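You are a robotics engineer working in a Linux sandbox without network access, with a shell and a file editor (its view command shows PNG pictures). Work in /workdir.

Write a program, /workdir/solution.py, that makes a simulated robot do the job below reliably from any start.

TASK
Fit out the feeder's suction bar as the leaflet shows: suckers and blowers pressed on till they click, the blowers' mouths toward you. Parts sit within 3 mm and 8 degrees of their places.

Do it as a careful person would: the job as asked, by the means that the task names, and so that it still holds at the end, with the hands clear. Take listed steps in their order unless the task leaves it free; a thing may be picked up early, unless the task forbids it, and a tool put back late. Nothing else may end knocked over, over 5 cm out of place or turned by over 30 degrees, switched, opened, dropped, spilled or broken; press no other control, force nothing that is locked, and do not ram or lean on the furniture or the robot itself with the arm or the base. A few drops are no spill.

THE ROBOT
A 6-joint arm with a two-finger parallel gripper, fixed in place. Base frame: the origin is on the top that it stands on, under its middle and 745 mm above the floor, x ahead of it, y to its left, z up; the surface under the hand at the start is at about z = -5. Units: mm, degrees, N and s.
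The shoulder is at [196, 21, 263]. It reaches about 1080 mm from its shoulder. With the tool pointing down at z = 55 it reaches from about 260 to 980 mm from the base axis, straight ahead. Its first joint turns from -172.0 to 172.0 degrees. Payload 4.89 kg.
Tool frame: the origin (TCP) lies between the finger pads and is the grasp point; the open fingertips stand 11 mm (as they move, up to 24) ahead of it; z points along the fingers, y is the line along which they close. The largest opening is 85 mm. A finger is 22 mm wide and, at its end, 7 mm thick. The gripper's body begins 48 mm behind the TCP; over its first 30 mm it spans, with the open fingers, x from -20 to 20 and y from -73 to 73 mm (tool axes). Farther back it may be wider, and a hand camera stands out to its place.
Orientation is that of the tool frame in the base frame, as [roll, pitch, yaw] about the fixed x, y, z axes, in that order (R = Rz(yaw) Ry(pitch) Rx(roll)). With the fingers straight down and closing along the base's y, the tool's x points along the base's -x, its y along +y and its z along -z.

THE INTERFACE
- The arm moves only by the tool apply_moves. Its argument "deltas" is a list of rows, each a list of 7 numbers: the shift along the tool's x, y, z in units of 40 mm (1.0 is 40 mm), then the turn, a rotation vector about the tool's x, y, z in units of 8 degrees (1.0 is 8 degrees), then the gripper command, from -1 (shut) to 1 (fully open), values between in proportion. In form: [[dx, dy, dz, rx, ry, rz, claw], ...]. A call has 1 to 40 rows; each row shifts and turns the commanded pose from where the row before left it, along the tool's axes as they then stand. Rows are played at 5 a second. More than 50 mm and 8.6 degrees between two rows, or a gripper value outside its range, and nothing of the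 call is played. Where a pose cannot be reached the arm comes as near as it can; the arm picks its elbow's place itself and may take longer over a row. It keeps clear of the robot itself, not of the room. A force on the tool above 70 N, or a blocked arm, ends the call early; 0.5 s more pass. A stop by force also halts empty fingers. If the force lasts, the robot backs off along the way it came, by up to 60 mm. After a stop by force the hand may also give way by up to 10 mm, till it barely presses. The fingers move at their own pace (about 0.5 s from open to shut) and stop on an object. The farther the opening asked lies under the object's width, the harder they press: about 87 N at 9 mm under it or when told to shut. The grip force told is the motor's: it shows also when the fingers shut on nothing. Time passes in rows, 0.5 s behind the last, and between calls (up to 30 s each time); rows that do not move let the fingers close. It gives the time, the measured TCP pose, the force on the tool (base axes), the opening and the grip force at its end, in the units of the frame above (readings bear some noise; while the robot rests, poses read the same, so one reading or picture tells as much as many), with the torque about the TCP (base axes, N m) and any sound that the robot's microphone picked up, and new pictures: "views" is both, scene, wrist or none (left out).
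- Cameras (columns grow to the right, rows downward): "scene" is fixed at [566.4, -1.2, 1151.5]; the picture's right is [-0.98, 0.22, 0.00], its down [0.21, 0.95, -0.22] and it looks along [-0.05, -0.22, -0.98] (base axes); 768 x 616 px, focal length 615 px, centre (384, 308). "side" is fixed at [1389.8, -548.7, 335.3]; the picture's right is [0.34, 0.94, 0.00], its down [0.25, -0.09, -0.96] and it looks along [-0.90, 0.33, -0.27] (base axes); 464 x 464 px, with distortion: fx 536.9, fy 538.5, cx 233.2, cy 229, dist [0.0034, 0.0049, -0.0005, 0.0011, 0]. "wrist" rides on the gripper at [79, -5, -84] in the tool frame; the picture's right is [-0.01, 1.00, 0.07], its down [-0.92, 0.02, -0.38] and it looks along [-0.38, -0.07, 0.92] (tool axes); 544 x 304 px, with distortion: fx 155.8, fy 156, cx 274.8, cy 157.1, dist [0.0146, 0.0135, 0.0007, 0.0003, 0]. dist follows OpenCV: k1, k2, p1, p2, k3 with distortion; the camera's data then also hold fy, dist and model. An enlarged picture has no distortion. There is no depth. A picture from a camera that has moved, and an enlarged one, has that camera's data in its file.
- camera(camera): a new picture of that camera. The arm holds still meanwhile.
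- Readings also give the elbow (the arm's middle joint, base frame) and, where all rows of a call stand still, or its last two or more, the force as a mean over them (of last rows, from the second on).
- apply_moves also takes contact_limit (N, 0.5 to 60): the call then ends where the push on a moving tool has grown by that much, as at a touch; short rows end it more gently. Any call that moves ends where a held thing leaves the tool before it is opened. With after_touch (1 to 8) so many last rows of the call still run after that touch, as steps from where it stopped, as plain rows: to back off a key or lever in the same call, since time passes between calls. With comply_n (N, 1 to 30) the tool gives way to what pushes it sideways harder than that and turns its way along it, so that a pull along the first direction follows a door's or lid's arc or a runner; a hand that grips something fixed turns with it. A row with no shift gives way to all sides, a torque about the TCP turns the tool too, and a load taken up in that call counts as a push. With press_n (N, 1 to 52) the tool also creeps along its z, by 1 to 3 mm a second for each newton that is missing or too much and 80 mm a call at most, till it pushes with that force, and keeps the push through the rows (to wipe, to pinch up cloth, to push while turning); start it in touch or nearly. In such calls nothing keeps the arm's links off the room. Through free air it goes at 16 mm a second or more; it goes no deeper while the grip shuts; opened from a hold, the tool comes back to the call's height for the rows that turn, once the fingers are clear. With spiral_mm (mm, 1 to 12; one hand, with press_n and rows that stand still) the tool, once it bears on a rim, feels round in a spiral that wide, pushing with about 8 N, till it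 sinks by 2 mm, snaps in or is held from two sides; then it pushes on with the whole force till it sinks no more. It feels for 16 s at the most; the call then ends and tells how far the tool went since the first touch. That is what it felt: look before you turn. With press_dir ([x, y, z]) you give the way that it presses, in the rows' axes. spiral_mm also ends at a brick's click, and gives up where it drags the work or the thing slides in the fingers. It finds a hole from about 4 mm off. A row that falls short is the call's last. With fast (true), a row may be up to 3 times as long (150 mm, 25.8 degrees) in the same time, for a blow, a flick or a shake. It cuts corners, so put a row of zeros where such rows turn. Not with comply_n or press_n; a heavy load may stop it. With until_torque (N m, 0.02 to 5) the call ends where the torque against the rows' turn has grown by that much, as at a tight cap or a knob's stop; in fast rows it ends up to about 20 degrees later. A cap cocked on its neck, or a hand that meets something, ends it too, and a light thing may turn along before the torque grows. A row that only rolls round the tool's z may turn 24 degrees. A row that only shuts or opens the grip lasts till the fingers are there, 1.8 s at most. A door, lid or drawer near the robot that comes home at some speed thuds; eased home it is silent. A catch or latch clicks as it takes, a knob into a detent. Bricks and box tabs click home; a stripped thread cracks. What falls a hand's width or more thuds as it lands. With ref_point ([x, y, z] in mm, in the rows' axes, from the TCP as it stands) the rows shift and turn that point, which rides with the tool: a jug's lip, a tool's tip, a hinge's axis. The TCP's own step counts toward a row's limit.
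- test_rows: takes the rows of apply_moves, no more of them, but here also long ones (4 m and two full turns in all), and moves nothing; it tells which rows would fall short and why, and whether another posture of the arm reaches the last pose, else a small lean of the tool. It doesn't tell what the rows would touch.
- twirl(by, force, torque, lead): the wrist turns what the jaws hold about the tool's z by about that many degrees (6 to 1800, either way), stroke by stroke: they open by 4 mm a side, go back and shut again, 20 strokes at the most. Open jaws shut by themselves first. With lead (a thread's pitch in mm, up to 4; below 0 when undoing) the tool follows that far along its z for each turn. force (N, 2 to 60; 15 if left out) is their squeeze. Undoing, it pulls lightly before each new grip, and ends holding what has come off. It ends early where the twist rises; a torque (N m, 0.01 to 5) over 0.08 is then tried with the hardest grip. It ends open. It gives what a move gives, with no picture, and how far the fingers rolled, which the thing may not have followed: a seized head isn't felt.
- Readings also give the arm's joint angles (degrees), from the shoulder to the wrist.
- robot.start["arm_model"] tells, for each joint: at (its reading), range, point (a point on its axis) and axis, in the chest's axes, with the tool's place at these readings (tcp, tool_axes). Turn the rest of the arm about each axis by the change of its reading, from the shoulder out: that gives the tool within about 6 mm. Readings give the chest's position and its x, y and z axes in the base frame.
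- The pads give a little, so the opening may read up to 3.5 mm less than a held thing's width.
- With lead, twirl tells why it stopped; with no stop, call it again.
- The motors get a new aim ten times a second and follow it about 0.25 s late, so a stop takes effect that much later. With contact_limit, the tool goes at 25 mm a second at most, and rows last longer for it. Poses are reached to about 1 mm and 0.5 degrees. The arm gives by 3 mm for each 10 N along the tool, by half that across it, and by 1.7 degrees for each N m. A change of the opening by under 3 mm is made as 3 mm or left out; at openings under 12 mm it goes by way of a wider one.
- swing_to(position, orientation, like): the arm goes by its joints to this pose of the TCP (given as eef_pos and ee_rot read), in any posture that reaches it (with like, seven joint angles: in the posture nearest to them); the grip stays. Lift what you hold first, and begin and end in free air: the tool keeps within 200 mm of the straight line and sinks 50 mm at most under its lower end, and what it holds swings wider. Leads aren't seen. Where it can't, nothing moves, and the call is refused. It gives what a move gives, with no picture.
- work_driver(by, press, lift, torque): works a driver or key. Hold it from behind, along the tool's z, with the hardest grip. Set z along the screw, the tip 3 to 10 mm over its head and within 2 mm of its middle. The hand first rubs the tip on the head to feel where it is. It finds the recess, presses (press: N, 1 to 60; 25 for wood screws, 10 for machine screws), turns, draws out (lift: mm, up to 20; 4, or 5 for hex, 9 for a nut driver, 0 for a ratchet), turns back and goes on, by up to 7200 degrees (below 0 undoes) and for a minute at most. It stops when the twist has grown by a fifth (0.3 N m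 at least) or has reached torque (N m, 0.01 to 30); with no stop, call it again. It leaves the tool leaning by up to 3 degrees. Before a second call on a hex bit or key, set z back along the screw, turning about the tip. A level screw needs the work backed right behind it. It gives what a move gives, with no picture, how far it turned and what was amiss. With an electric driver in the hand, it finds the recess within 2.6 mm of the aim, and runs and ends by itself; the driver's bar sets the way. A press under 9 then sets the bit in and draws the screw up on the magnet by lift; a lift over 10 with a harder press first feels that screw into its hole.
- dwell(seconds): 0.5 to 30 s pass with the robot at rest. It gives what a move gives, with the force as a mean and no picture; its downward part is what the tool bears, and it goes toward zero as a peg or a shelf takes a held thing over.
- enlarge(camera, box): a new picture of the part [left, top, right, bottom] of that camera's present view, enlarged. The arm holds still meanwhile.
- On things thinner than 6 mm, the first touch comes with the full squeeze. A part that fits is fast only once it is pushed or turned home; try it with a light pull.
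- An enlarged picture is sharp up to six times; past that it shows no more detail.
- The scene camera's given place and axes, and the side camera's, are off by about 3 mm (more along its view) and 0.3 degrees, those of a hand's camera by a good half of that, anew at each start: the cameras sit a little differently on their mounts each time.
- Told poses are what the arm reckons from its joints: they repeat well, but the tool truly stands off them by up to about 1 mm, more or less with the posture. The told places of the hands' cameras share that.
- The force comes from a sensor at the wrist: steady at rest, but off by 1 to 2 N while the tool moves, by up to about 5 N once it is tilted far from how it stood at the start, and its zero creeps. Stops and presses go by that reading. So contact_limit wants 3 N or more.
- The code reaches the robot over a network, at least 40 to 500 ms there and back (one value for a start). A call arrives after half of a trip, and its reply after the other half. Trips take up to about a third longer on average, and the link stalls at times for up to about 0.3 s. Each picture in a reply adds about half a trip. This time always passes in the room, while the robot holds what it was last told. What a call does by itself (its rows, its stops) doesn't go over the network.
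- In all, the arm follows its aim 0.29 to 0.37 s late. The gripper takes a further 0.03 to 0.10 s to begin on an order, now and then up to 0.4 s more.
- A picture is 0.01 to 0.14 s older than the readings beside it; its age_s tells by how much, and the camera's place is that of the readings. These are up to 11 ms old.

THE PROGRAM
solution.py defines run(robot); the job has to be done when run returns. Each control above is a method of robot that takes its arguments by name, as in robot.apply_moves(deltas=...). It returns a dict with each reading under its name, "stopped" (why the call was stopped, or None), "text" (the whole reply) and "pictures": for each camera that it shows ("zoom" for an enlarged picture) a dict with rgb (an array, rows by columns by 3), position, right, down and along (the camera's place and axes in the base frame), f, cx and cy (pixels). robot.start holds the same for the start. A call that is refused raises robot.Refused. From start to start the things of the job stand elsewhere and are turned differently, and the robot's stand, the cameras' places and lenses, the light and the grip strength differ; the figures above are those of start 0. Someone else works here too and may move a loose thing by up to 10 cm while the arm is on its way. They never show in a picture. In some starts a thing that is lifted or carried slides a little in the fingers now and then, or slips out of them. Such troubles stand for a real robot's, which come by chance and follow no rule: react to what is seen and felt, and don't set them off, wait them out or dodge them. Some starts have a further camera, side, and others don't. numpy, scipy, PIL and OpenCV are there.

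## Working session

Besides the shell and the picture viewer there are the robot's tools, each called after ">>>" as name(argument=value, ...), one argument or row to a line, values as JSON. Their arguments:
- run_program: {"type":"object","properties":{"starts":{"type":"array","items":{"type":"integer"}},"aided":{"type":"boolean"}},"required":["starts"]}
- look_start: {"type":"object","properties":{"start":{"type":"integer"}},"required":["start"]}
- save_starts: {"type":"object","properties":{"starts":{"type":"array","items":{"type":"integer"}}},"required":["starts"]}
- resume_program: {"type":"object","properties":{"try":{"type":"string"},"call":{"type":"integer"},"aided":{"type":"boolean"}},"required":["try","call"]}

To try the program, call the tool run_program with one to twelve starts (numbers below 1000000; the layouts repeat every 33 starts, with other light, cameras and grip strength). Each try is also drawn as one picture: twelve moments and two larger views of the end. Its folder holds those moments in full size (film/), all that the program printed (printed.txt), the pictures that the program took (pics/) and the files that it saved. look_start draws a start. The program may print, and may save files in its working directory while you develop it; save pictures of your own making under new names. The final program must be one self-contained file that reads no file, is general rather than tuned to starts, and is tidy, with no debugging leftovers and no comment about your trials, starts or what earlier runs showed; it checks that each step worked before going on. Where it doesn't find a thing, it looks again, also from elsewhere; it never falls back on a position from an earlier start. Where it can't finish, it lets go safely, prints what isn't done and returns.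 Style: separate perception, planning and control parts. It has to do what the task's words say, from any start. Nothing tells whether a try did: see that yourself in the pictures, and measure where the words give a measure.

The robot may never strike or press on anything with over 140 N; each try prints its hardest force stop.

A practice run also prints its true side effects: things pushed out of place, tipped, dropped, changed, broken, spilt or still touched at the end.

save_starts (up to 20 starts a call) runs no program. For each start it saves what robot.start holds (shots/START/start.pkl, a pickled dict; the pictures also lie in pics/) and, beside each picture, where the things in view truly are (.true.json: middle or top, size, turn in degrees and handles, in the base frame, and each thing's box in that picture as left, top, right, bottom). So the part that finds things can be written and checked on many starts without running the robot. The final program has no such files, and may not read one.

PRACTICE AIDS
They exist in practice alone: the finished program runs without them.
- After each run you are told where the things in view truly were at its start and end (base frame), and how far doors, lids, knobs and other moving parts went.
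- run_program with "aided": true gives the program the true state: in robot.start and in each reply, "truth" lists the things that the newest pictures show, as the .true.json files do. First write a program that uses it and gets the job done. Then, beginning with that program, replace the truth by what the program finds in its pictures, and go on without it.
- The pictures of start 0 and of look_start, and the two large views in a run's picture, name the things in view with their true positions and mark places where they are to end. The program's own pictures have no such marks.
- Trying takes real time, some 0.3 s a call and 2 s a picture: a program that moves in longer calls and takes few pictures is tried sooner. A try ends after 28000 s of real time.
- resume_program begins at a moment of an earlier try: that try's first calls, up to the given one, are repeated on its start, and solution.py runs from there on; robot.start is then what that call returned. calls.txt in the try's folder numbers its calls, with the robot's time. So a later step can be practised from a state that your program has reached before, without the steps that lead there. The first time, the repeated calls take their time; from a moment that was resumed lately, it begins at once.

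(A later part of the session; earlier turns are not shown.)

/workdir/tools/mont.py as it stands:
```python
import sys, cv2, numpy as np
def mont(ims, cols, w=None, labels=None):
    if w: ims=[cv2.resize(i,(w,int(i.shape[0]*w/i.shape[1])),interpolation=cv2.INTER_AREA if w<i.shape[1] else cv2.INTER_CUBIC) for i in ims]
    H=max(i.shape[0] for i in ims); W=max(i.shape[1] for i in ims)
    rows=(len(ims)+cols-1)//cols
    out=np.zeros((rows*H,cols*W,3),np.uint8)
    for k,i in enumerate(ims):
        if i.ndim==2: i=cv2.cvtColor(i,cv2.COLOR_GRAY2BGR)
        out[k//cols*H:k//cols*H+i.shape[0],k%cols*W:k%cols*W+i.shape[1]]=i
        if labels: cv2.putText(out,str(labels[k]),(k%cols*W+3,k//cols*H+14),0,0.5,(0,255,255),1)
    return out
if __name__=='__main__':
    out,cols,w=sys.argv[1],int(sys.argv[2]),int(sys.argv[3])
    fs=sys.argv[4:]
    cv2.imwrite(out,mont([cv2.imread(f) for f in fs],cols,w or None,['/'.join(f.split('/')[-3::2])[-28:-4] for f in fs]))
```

View /tmp/a.png

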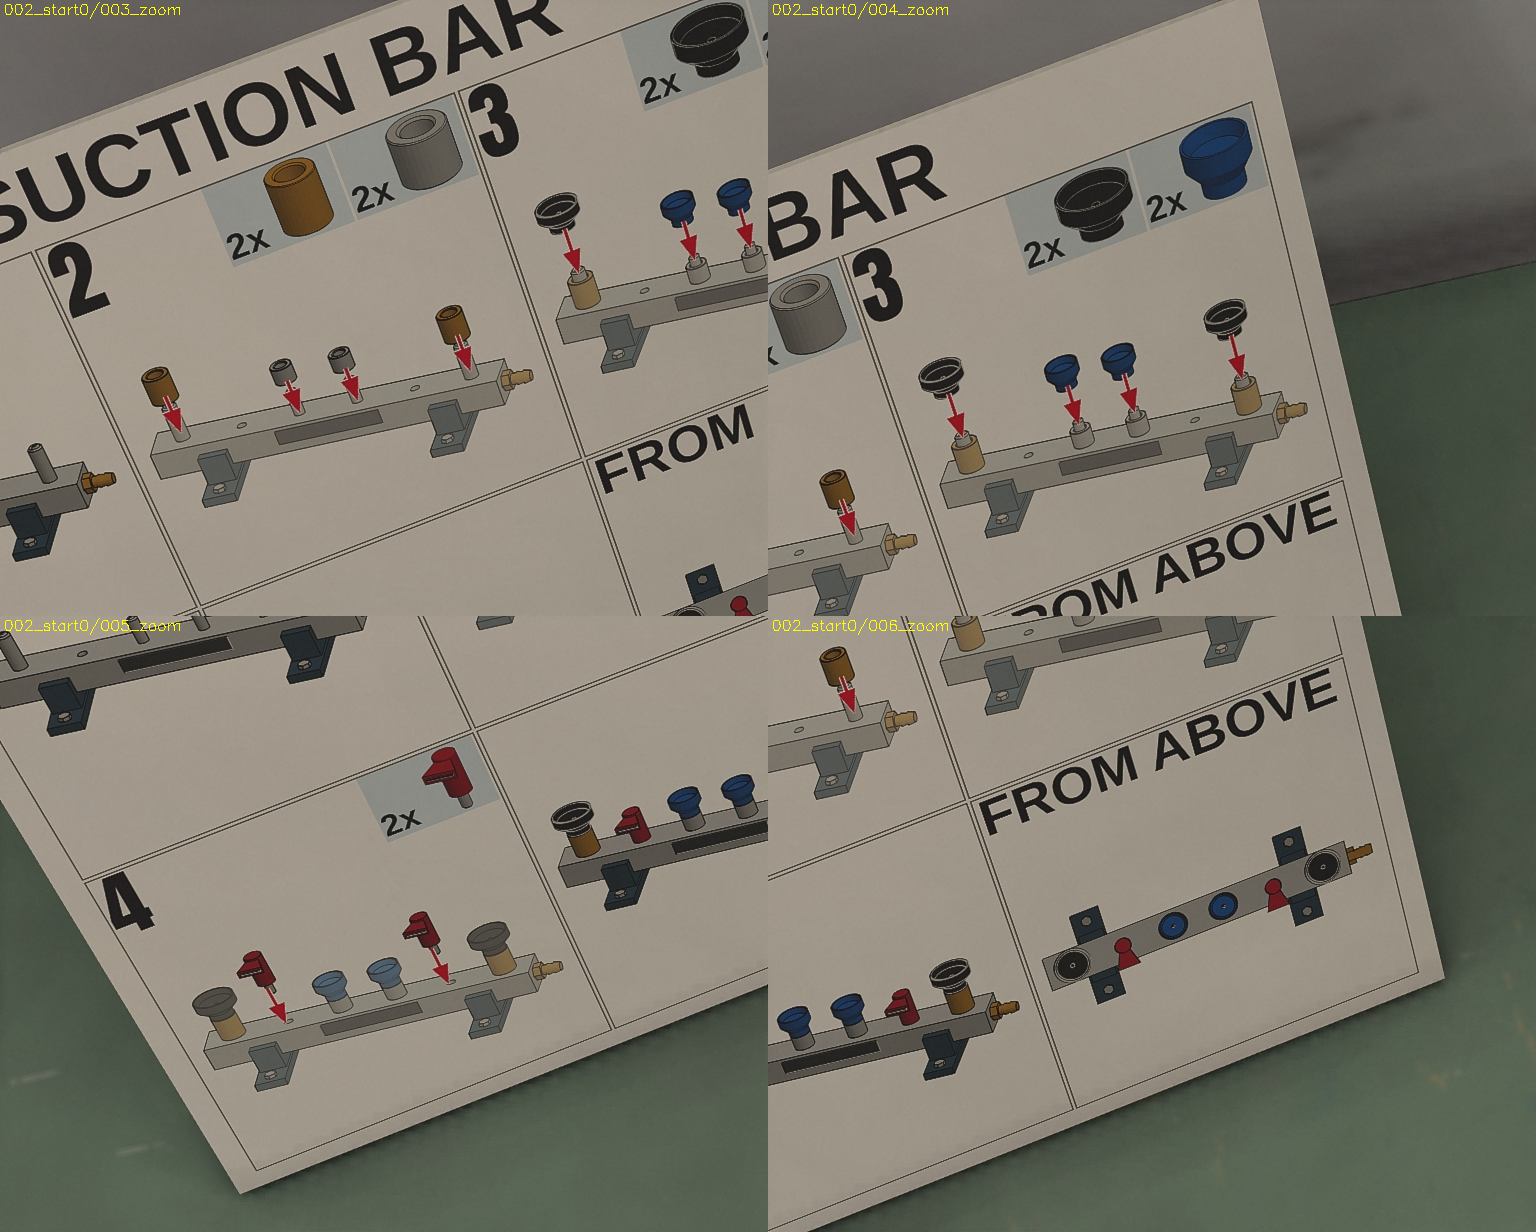

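View /tmp/b.png

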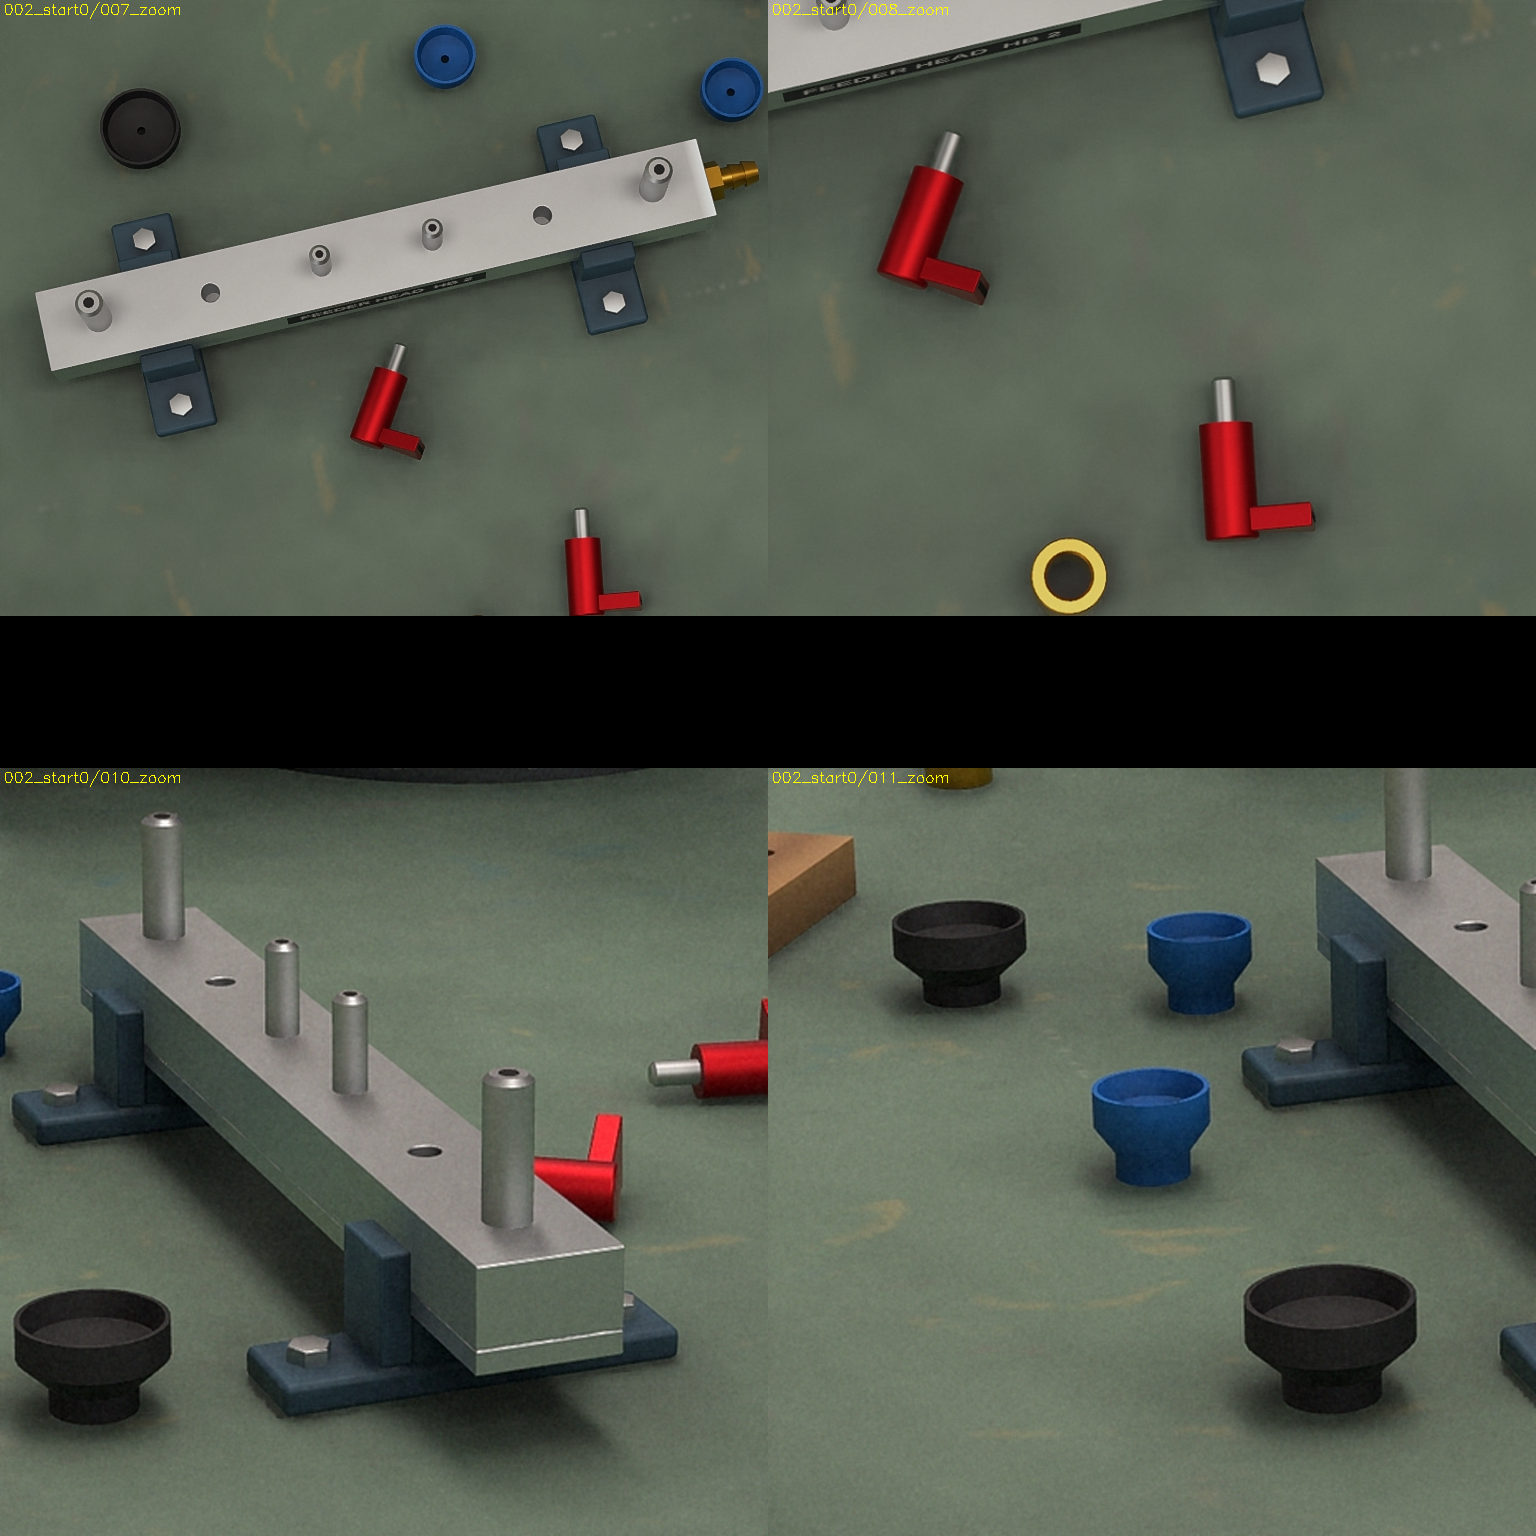

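```bash
cd /workdir && python3 tools/mont.py /tmp/a.png 3 640 $(for i in 1 2 3 4 5 6 7 8 9; do echo shots/$i/pics/000_scene.png; done); python3 tools/mont.py /tmp/b.png 3 640 $(for i in 10 11 12 13 14 15 16 17 18; do echo shots/$i/pics/000_scene.png; done)
python3 - <<'EOF'
import pickle,json,os,numpy as np
for i in range(20):
    s=pickle.load(open(f'shots/{i}/start.pkl','rb'))
    p=s['pictures']
    print(i,s['eef_pos'],s['ee_rot'],[ (k,p[k]['position'].tolist(),p[k]['f'],p[k]['rgb'].shape[:2]) for k in p])
EOF
```

```text
0 [274.1, -504.4, 303.0] [-180.0, 0.0, 180.0] [('scene', [566.4, -1.2, 1151.5], 614.9, (616, 768)), ('wrist', [195.0, -508.8, 387.0], 155.8, (304, 544)), ('side', [1389.8, -548.7, 335.3], 536.9, (464, 464))]
1 [328.6, 303.6, 341.9] [-180.0, 0.0, 179.9] [('scene', [389.2, -17.5, 1511.8], 846.2, (616, 768)), ('wrist', [253.7, 309.3, 427.7], 153.5, (304, 544)), ('side', [469.9, -816.6, 569.2], 595.4, (464, 464))]
2 [127.3, -517.7, 371.4] [180.0, 0.0, 180.0] [('scene', [365.5, -310.7, 1038.3], 690.5, (616, 768)), ('wrist', [49.8, -518.0, 453.4], 158.8, (304, 544)), ('side', [1191.3, -371.1, 447.2], 488.5, (464, 464))]
3 [537.7, -298.1, 284.8] [-180.0, 0.0, 180.0] [('scene', [588.7, 271.0, 986.0], 621.4, (616, 768)), ('wrist', [462.3, -302.6, 369.8], 184.2, (304, 544)), ('side', [1395.9, 782.1, 550.6], 638.7, (464, 464))]
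4 [324.0, -475.9, 353.1] [180.0, 0.0, -180.0] [('scene', [555.0, -5.8, 1041.7], 705.9, (616, 768)), ('wrist', [248.4, -473.0, 440.4], 171.1, (304, 544)), ('side', [1277.6, -149.9, 394.2], 550.1, (464, 464))]
5 [640.8, -77.3, 320.0] [-180.0, 0.0, 180.0] [('scene', [425.8, -653.0, 1054.8], 635.5, (616, 768)), ('wrist', [566.2, -78.7, 404.7], 132.8, (304, 544)), ('side', [1477.9, -993.1, 554.0], 645.1, (464, 464))]
6 [413.6, 275.3, 370.2] [-180.0, 0.0, -179.9] [('scene', [656.3, -61.0, 1086.5], 680.7, (616, 768)), ('wrist', [337.5, 279.2, 450.7], 173.3, (304, 544)), ('side', [725.8, 998.9, 534.5], 429.6, (464, 464))]
7 [570.8, -159.2, 315.5] [-180.0, 0.0, 180.0] [('scene', [149.1, -427.5, 1080.6], 755.4, (616, 768)), ('wrist', [496.5, -160.1, 397.8], 182.6, (304, 544)), ('side', [773.8, -1478.1, 422.6], 619.9, (464, 464))]
8 [192.4, -433.0, 319.8] [180.0, 0.0, 180.0] [('scene', [305.7, -579.5, 1010.9], 740.2, (616, 768)), ('wrist', [111.5, -429.5, 405.4], 129.2, (304, 544)), ('side', [652.2, -1192.0, 406.6], 487.1, (464, 464))]
9 [-150.6, 416.0, 261.7] [-180.0, 0.0, 179.9] [('scene', [-233.3, 634.7, 1088.6], 846.2, (616, 768)), ('wrist', [-232.3, 415.8, 348.7], 197.5, (304, 544)), ('side', [-747.8, 1027.0, 406.8], 503.3, (464, 464))]
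10 [-16.5, -560.1, 273.8] [-180.0, 0.0, 180.0] [('scene', [59.5, -580.7, 1031.1], 765.1, (616, 768)), ('wrist', [-97.0, -554.7, 355.2], 183.4, (304, 544)), ('side', [-61.6, -1246.2, 387.3], 526.1, (464, 464))]
11 [488.7, -123.8, 374.5] [180.0, 0.0, -179.9] [('scene', [597.3, 185.1, 1294.7], 846.2, (616, 768)), ('wrist', [410.4, -122.8, 457.4], 140.7, (304, 544)), ('side', [1268.0, 260.2, 325.1], 532.2, (464, 464))]
12 [584.3, -6.8, 261.1] [180.0, 0.1, -179.9] [('scene', [649.4, -357.7, 1101.8], 718.3, (616, 768)), ('wrist', [508.7, -3.5, 343.1], 181.9, (304, 544)), ('side', [-94.6, -693.7, 443.4], 552.4, (464, 464))]
13 [490.8, -227.4, 275.2] [180.0, 0.0, -180.0] [('scene', [294.2, -245.9, 1143.6], 749.2, (616, 768)), ('wrist', [410.3, -223.0, 360.8], 124.0, (304, 544)), ('side', [1115.2, -879.5, 530.7], 443.6, (464, 464))]
14 [433.0, 303.0, 337.8] [180.0, -0.1, 180.0] [('scene', [531.9, 472.4, 1054.0], 752.2, (616, 768)), ('wrist', [358.7, 304.5, 420.5], 139.8, (304, 544)), ('side', [899.3, 1428.4, 500.3], 658.1, (464, 464))]
15 [361.5, -531.7, 275.6] [-180.0, 0.0, -180.0] [('scene', [243.7, -370.2, 1098.6], 846.2, (616, 768)), ('wrist', [282.0, -537.1, 356.4], 120.0, (304, 544)), ('side', [727.9, -1453.3, 420.6], 626.1, (464, 464))]
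16 [228.1, 504.2, 263.6] [-180.0, -0.1, 179.9] [('scene', [498.9, 811.7, 1364.8], 846.2, (616, 768)), ('wrist', [146.5, 500.1, 349.1], 141.1, (304, 544)), ('side', [631.4, 1217.9, 454.5], 424.6, (464, 464))]
17 [240.8, -452.8, 344.9] [179.9, 0.0, 179.9] [('scene', [456.9, 99.1, 951.4], 746.1, (616, 768)), ('wrist', [159.0, -450.0, 430.9], 208.0, (304, 544)), ('side', [1071.4, 234.5, 505.1], 614.3, (464, 464))]
18 [533.2, -5.7, 290.3] [-180.0, 0.1, -180.0] [('scene', [289.3, 339.3, 1064.5], 741.2, (616, 768)), ('wrist', [450.7, -2.9, 375.6], 126.3, (304, 544)), ('side', [-229.0, -396.2, 358.3], 551.9, (464, 464))]
19 [407.6, -470.3, 270.6] [180.0, 0.0, -180.0] [('scene', [530.8, 95.0, 1039.9], 728.2, (616, 768)), ('wrist', [331.9, -474.1, 355.0], 141.8, (304, 544)), ('side', [1397.8, 221.0, 412.7], 517.6, (464, 464))]
```

View /tmp/a.png

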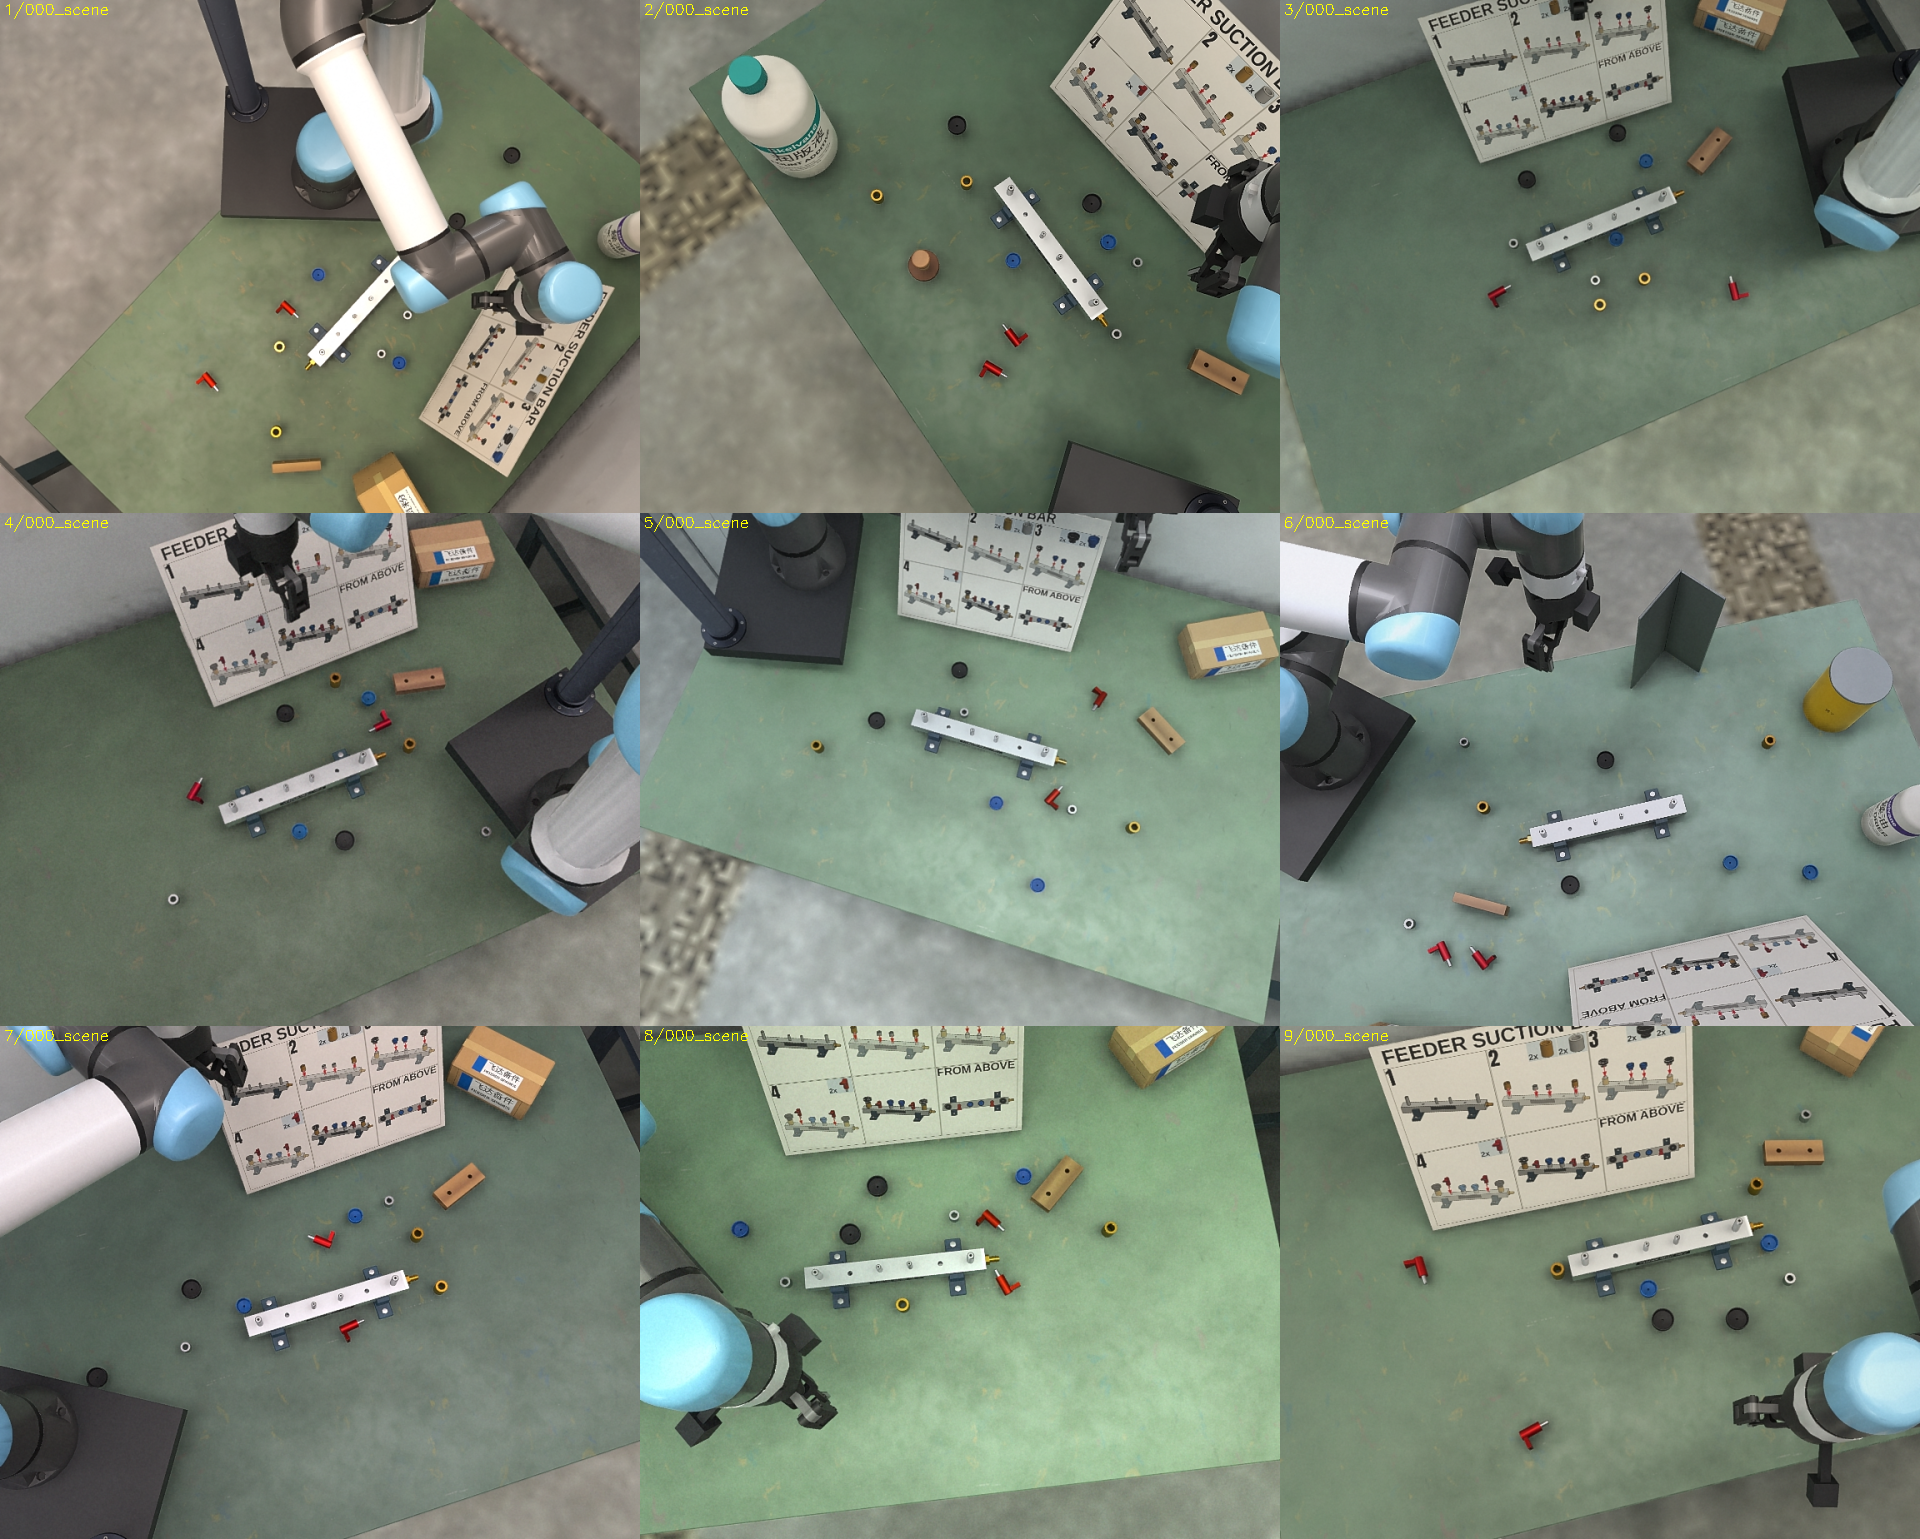

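View /tmp/b.png

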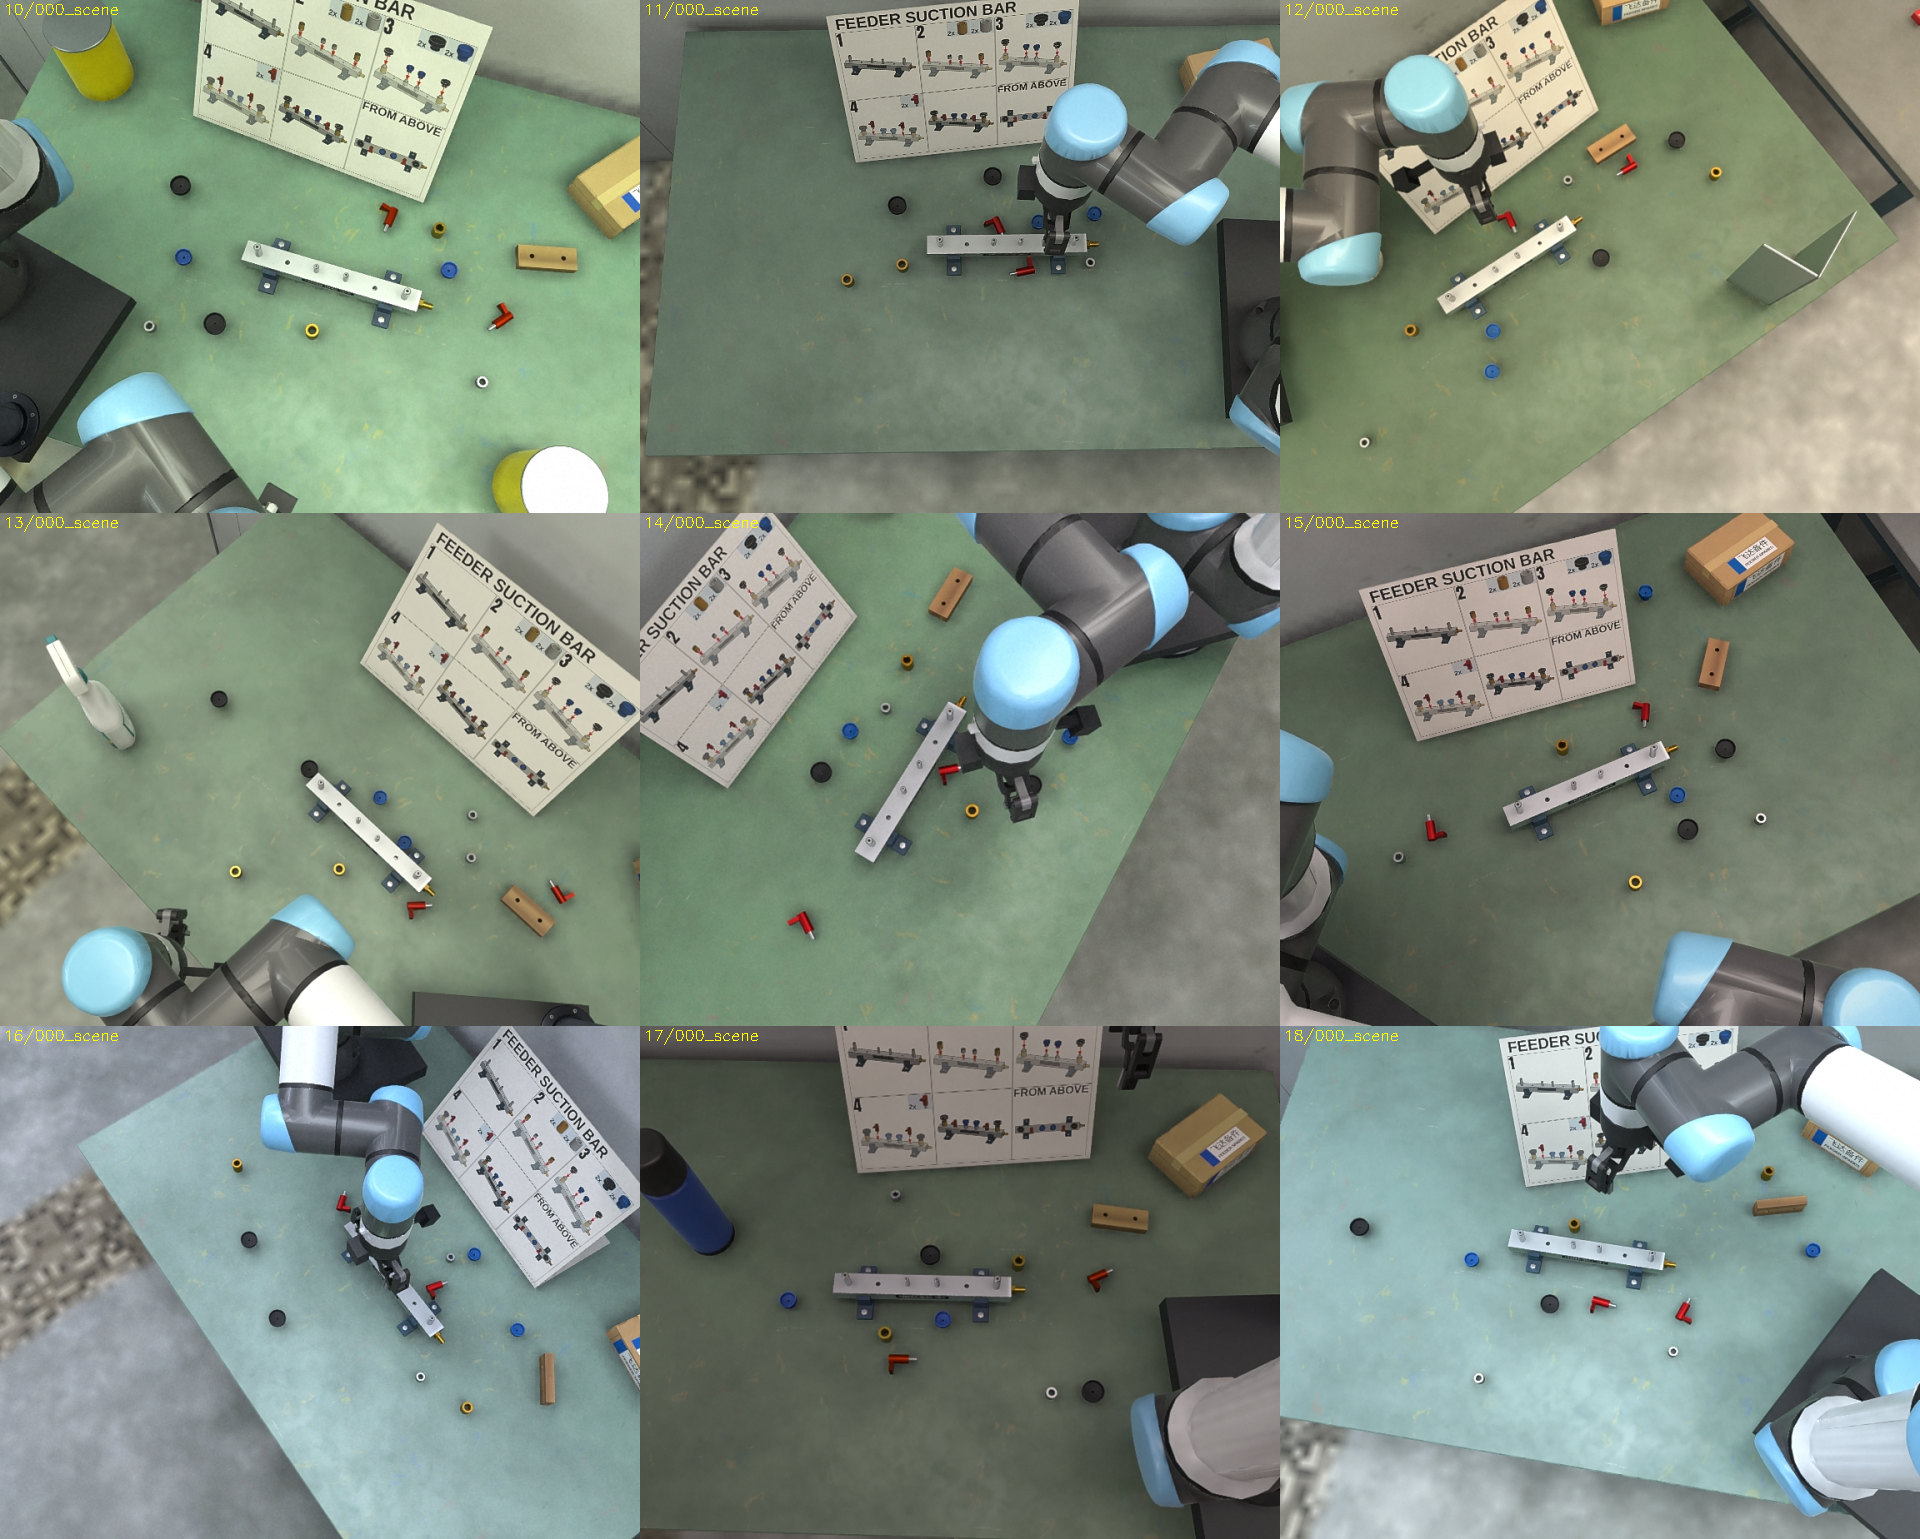

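```bash
cd /workdir && python3 - <<'EOF'
import pickle,json,os,glob,numpy as np
for i in range(20):
    T={}
    for f in glob.glob(f'shots/{i}/pics/*.true.json'):
        for t in json.load(open(f))['things']:
            T[(t['name'],tuple(t.get('centre',t.get('top'))))]=t
    print(i, '; '.join(f"{t['name'].replace('long brass sleeve','BR').replace('short steel sleeve','ST').replace('big black sucker','BK').replace('small blue sucker','BL').replace('red blower','RED').replace('drilled block','BLOCK')} {[int(x) for x in k[1]]} {'x'.join(str(int(x)) for x in t['size'])}"+(f" t{t['tilt']}" if t['tilt'] else '') for k,t in sorted(T.items()) if 'spares' not in t['name']))
EOF
python3 tools/mont.py /tmp/a.png 4 464 $(for i in 1 2 3 4 5 6 7 8 9 14 16 18; do echo shots/$i/pics/000_side.png; done); python3 tools/mont.py /tmp/b.png 3 544 $(for i in 1 2 3 5 8 9 13 15 17; do echo shots/$i/pics/000_wrist.png; done)
```

```text
0 BK [336, -355, 6] 35x35x22; BK [629, -336, 6] 35x35x22; BLOCK [261, -407, 4] 98x39x18; BR [112, -311, 8] 22x22x26; BR [531, -80, 8] 22x22x26; RED [471, -104, 4] 22x32x47 t90; RED [541, -192, 4] 22x32x47 t90; ST [798, -338, 3] 18x18x16; ST [934, -396, 3] 18x18x16; BL [366, -296, 6] 28x28x22; BL [488, -339, 6] 28x28x22
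1 BK [-11, 399, 3] 36x36x22; BK [137, 280, 3] 36x36x22; drier bottle [168, 626, 103] 80x80x221; leaflet [433, 377, 115] 390x179x246; BR [414, -93, 5] 22x22x26; BR [589, -95, 5] 22x22x26; RED [342, -78, 1] 22x32x48 t90; RED [497, -242, 1] 22x32x48 t90; ST [341, 175, 0] 18x18x16; ST [423, 121, 0] 18x18x16; BL [260, -16, 3] 28x28x22; BL [442, 159, 3] 28x28x22
2 BK [217, -624, 7] 35x35x21; BK [497, -689, 7] 35x35x21; BLOCK [-80, -403, 5] 96x39x17; leaflet [117, -794, 134] 437x200x276; BR [446, -590, 9] 21x21x25; BR [593, -514, 9] 21x21x25; RED [282, -358, 5] 21x31x46 t90; RED [294, -276, 5] 21x31x46 t90; ST [108, -546, 4] 17x17x15; ST [109, -411, 4] 17x17x15; BL [169, -564, 7] 27x27x21; BL [322, -479, 7] 27x27x21
3 BK [479, -174, 8] 35x35x22; BK [672, -104, 8] 35x35x22; BLOCK [302, -111, 6] 98x39x18 t180; leaflet [575, -286, 127] 411x188x259; BR [477, 127, 10] 22x22x25; BR [568, 163, 10] 22x22x25; RED [304, 169, 6] 22x31x47 t90; RED [748, 114, 6] 22x31x47 t90; ST [569, 115, 5] 18x18x16; ST [714, 19, 5] 18x18x16; BL [433, -106, 8] 27x27x22; BL [517, 42, 8] 27x27x22
4 
5 BK [222, -307, 3] 36x36x22; BK [385, -180, 3] 36x36x22; BLOCK [814, -280, 1] 99x40x18; leaflet [443, 5, 116] 390x179x247; BR [106, -372, 5] 22x22x26; BR [755, -490, 5] 22x22x26; RED [604, -438, 1] 22x32x48 t90; RED [678, -221, 1] 22x32x48 t90; ST [402, -274, 0] 18x18x16; ST [634, -462, 0] 18x18x16; BL [481, -462, 3] 28x28x22; BL [571, -616, 3] 28x28x22
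6 BK [501, 247, 8] 35x35x22; BK [557, 1, 8] 35x35x22; BR [338, 51, 10] 22x22x25; BR [771, 435, 10] 22x22x25; RED [413, -219, 6] 22x31x47 t90; RED [475, -182, 6] 22x31x47 t90; ST [232, 148, 5] 18x18x16; ST [331, -198, 5] 18x18x16; BL [802, 179, 8] 27x27x22; BL [941, 233, 8] 27x27x22; steel pile corner [526, 467, 132] 120x94x270
7 BK [169, -41, 7] 34x34x21; BK [351, -154, 7] 34x34x21; leaflet [731, -315, 121] 393x180x248; BR [452, -575, 9] 21x21x24; BR [537, -517, 9] 21x21x24; RED [347, -444, 6] 21x30x45 t90; RED [497, -351, 6] 21x30x45 t90; ST [252, -171, 5] 17x17x15; ST [590, -456, 5] 17x17x15; BL [343, -250, 7] 26x26x21; BL [547, -403, 7] 26x26x21
8 BK [357, -261, 2] 35x35x21; BK [446, -229, 2] 35x35x21; BR [341, -410, 4] 21x21x25; BR [681, -552, 4] 21x21x25; RED [496, -494, 0] 21x31x47 t90; RED [543, -409, 0] 21x31x47 t90; ST [225, -248, -1] 18x18x16; ST [507, -355, -1] 18x18x16; BL [229, -129, 2] 27x27x21; BL [640, -387, 2] 27x27x21
9 BK [24, 540, 2] 35x35x22; BK [27, 423, 2] 35x35x22; BR [103, 708, 4] 22x22x25; BR [255, 383, 4] 22x22x25; RED [-153, 732, 0] 22x31x47 t90; RED [99, 935, 0] 22x31x47 t90; ST [95, 335, -1] 18x18x16; ST [391, 289, -1] 18x18x16; BL [74, 562, 2] 27x27x22; BL [154, 366, 2] 27x27x22
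10 BK [188, -323, 2] 36x36x22; BK [369, -140, 2] 36x36x22; BR [254, -468, 4] 22x22x26; BR [515, -571, 4] 22x22x26; RED [423, -723, 0] 22x32x47 t90; RED [492, -481, 0] 22x32x47 t90; ST [134, -232, -1] 18x18x16; ST [315, -744, -1] 18x18x16; BL [260, -217, 2] 28x28x22; BL [457, -618, 2] 28x28x22; tall can with yellow ink [205, -874, 67] 114x114x152
11 BK [559, -310, 10] 35x35x22; BK [740, -242, 10] 35x35x22; BR [722, -124, 12] 22x22x26; BR [822, -91, 12] 22x22x26; RED [500, -132, 8] 22x31x47 t90; RED [549, -204, 8] 22x31x47 t90; ST [370, -147, 7] 18x18x16; ST [389, -286, 7] 18x18x16; BL [363, -243, 10] 27x27x22; BL [469, -221, 10] 27x27x22
12 BK [737, -118, 1] 34x34x21; BK [960, 54, 1] 34x34x21; drier bottle [309, 35, 102] 80x80x221; BLOCK [837, 93, 0] 94x37x17; leaflet [617, 195, 120] 408x187x258; BR [364, -125, 3] 21x21x24; BR [1004, -38, 3] 21x21x24; RED [593, 8, -1] 21x30x45 t90; RED [845, 41, -1] 21x30x45 t90; ST [231, -285, -1] 17x17x15; ST [731, 51, -1] 17x17x15; BL [479, -247, 1] 26x26x21; BL [504, -178, 1] 26x26x21
13 BK [349, -599, 6] 33x33x20; BK [538, -730, 6] 33x33x20; BR [281, -412, 7] 20x20x24; BR [466, -395, 7] 20x20x24; RED [-118, -407, 4] 20x30x45 t90; RED [132, -353, 4] 20x30x45 t90; ST [40, -532, 3] 17x17x15; ST [43, -452, 3] 17x17x15; BL [164, -470, 6] 26x26x20; BL [213, -552, 6] 26x26x20
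14 BK [348, 271, 5] 36x36x22; BK [687, 150, 5] 36x36x22; BR [458, 286, 7] 22x22x26; BR [492, -7, 7] 22x22x26; RED [469, 212, 3] 22x32x48 t90; RED [775, 395, 3] 22x32x48 t90; ST [374, 183, 2] 18x18x16; ST [552, 65, 2] 18x18x16; BL [257, 207, 5] 28x28x22; BL [621, 91, 5] 28x28x22
15 BK [592, -321, 6] 33x33x20; BK [748, -307, 6] 33x33x20; BR [474, -293, 7] 20x20x24; BR [609, -73, 7] 20x20x24; RED [387, 29, 4] 20x30x44 t90; RED [731, -154, 4] 20x30x44 t90; ST [316, 46, 3] 17x17x15; ST [671, -413, 3] 17x17x15; BL [634, -279, 6] 26x26x20; BL [948, -38, 6] 26x26x20
16 BK [376, 269, 5] 34x34x21; BK [400, 446, 5] 34x34x21; leaflet [-178, 415, 129] 425x195x269; BR [161, 774, 7] 21x21x25; BR [323, 103, 7] 21x21x25; RED [83, 542, 3] 21x30x46 t90; RED [156, 284, 3] 21x30x46 t90; ST [28, 496, 2] 17x17x15; ST [208, 681, 2] 17x17x15; BL [-17, 514, 5] 27x27x21; BL [-8, 690, 5] 27x27x21
17 BK [253, -99, 9] 34x34x21; BK [498, -335, 9] 34x34x21; BLOCK [173, -397, 7] 94x37x17; leaflet [421, -609, 130] 416x191x263; BR [352, -317, 11] 21x21x24; BR [570, -200, 11] 21x21x24; RED [214, -287, 7] 21x30x45 t90; RED [543, -154, 7] 21x30x45 t90; ST [315, -100, 6] 17x17x15; ST [556, -454, 6] 17x17x15; BL [479, -221, 9] 26x26x21; BL [728, -262, 9] 26x26x21
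18 BK [548, 172, 1] 33x33x20; BK [914, 292, 1] 33x33x20; BLOCK [350, -248, 9] 93x37x17 t90; leaflet [680, -181, 115] 394x181x249; BR [407, -292, 3] 20x20x24; BR [615, 29, 3] 20x20x24; RED [355, 18, -1] 20x30x45 t90; RED [474, 112, -1] 20x30x45 t90; ST [328, 95, -2] 17x17x15; ST [552, 349, -2] 17x17x15; BL [251, -218, 1] 26x26x20; BL [712, 202, 1] 26x26x20
19 BK [775, -58, 7] 35x35x22; BK [981, -126, 7] 35x35x22; BLOCK [255, -309, 15] 98x39x18 t90; leaflet [654, -486, 138] 451x207x285; BR [549, -99, 9] 22x22x26; BR [857, -107, 9] 22x22x26; RED [489, -135, 5] 22x31x47 t90; RED [555, -254, 5] 22x31x47 t90; ST [291, -54, 4] 18x18x16; ST [373, -255, 4] 18x18x16; BL [265, -213, 7] 27x27x22; BL [500, -4, 7] 27x27x22
```

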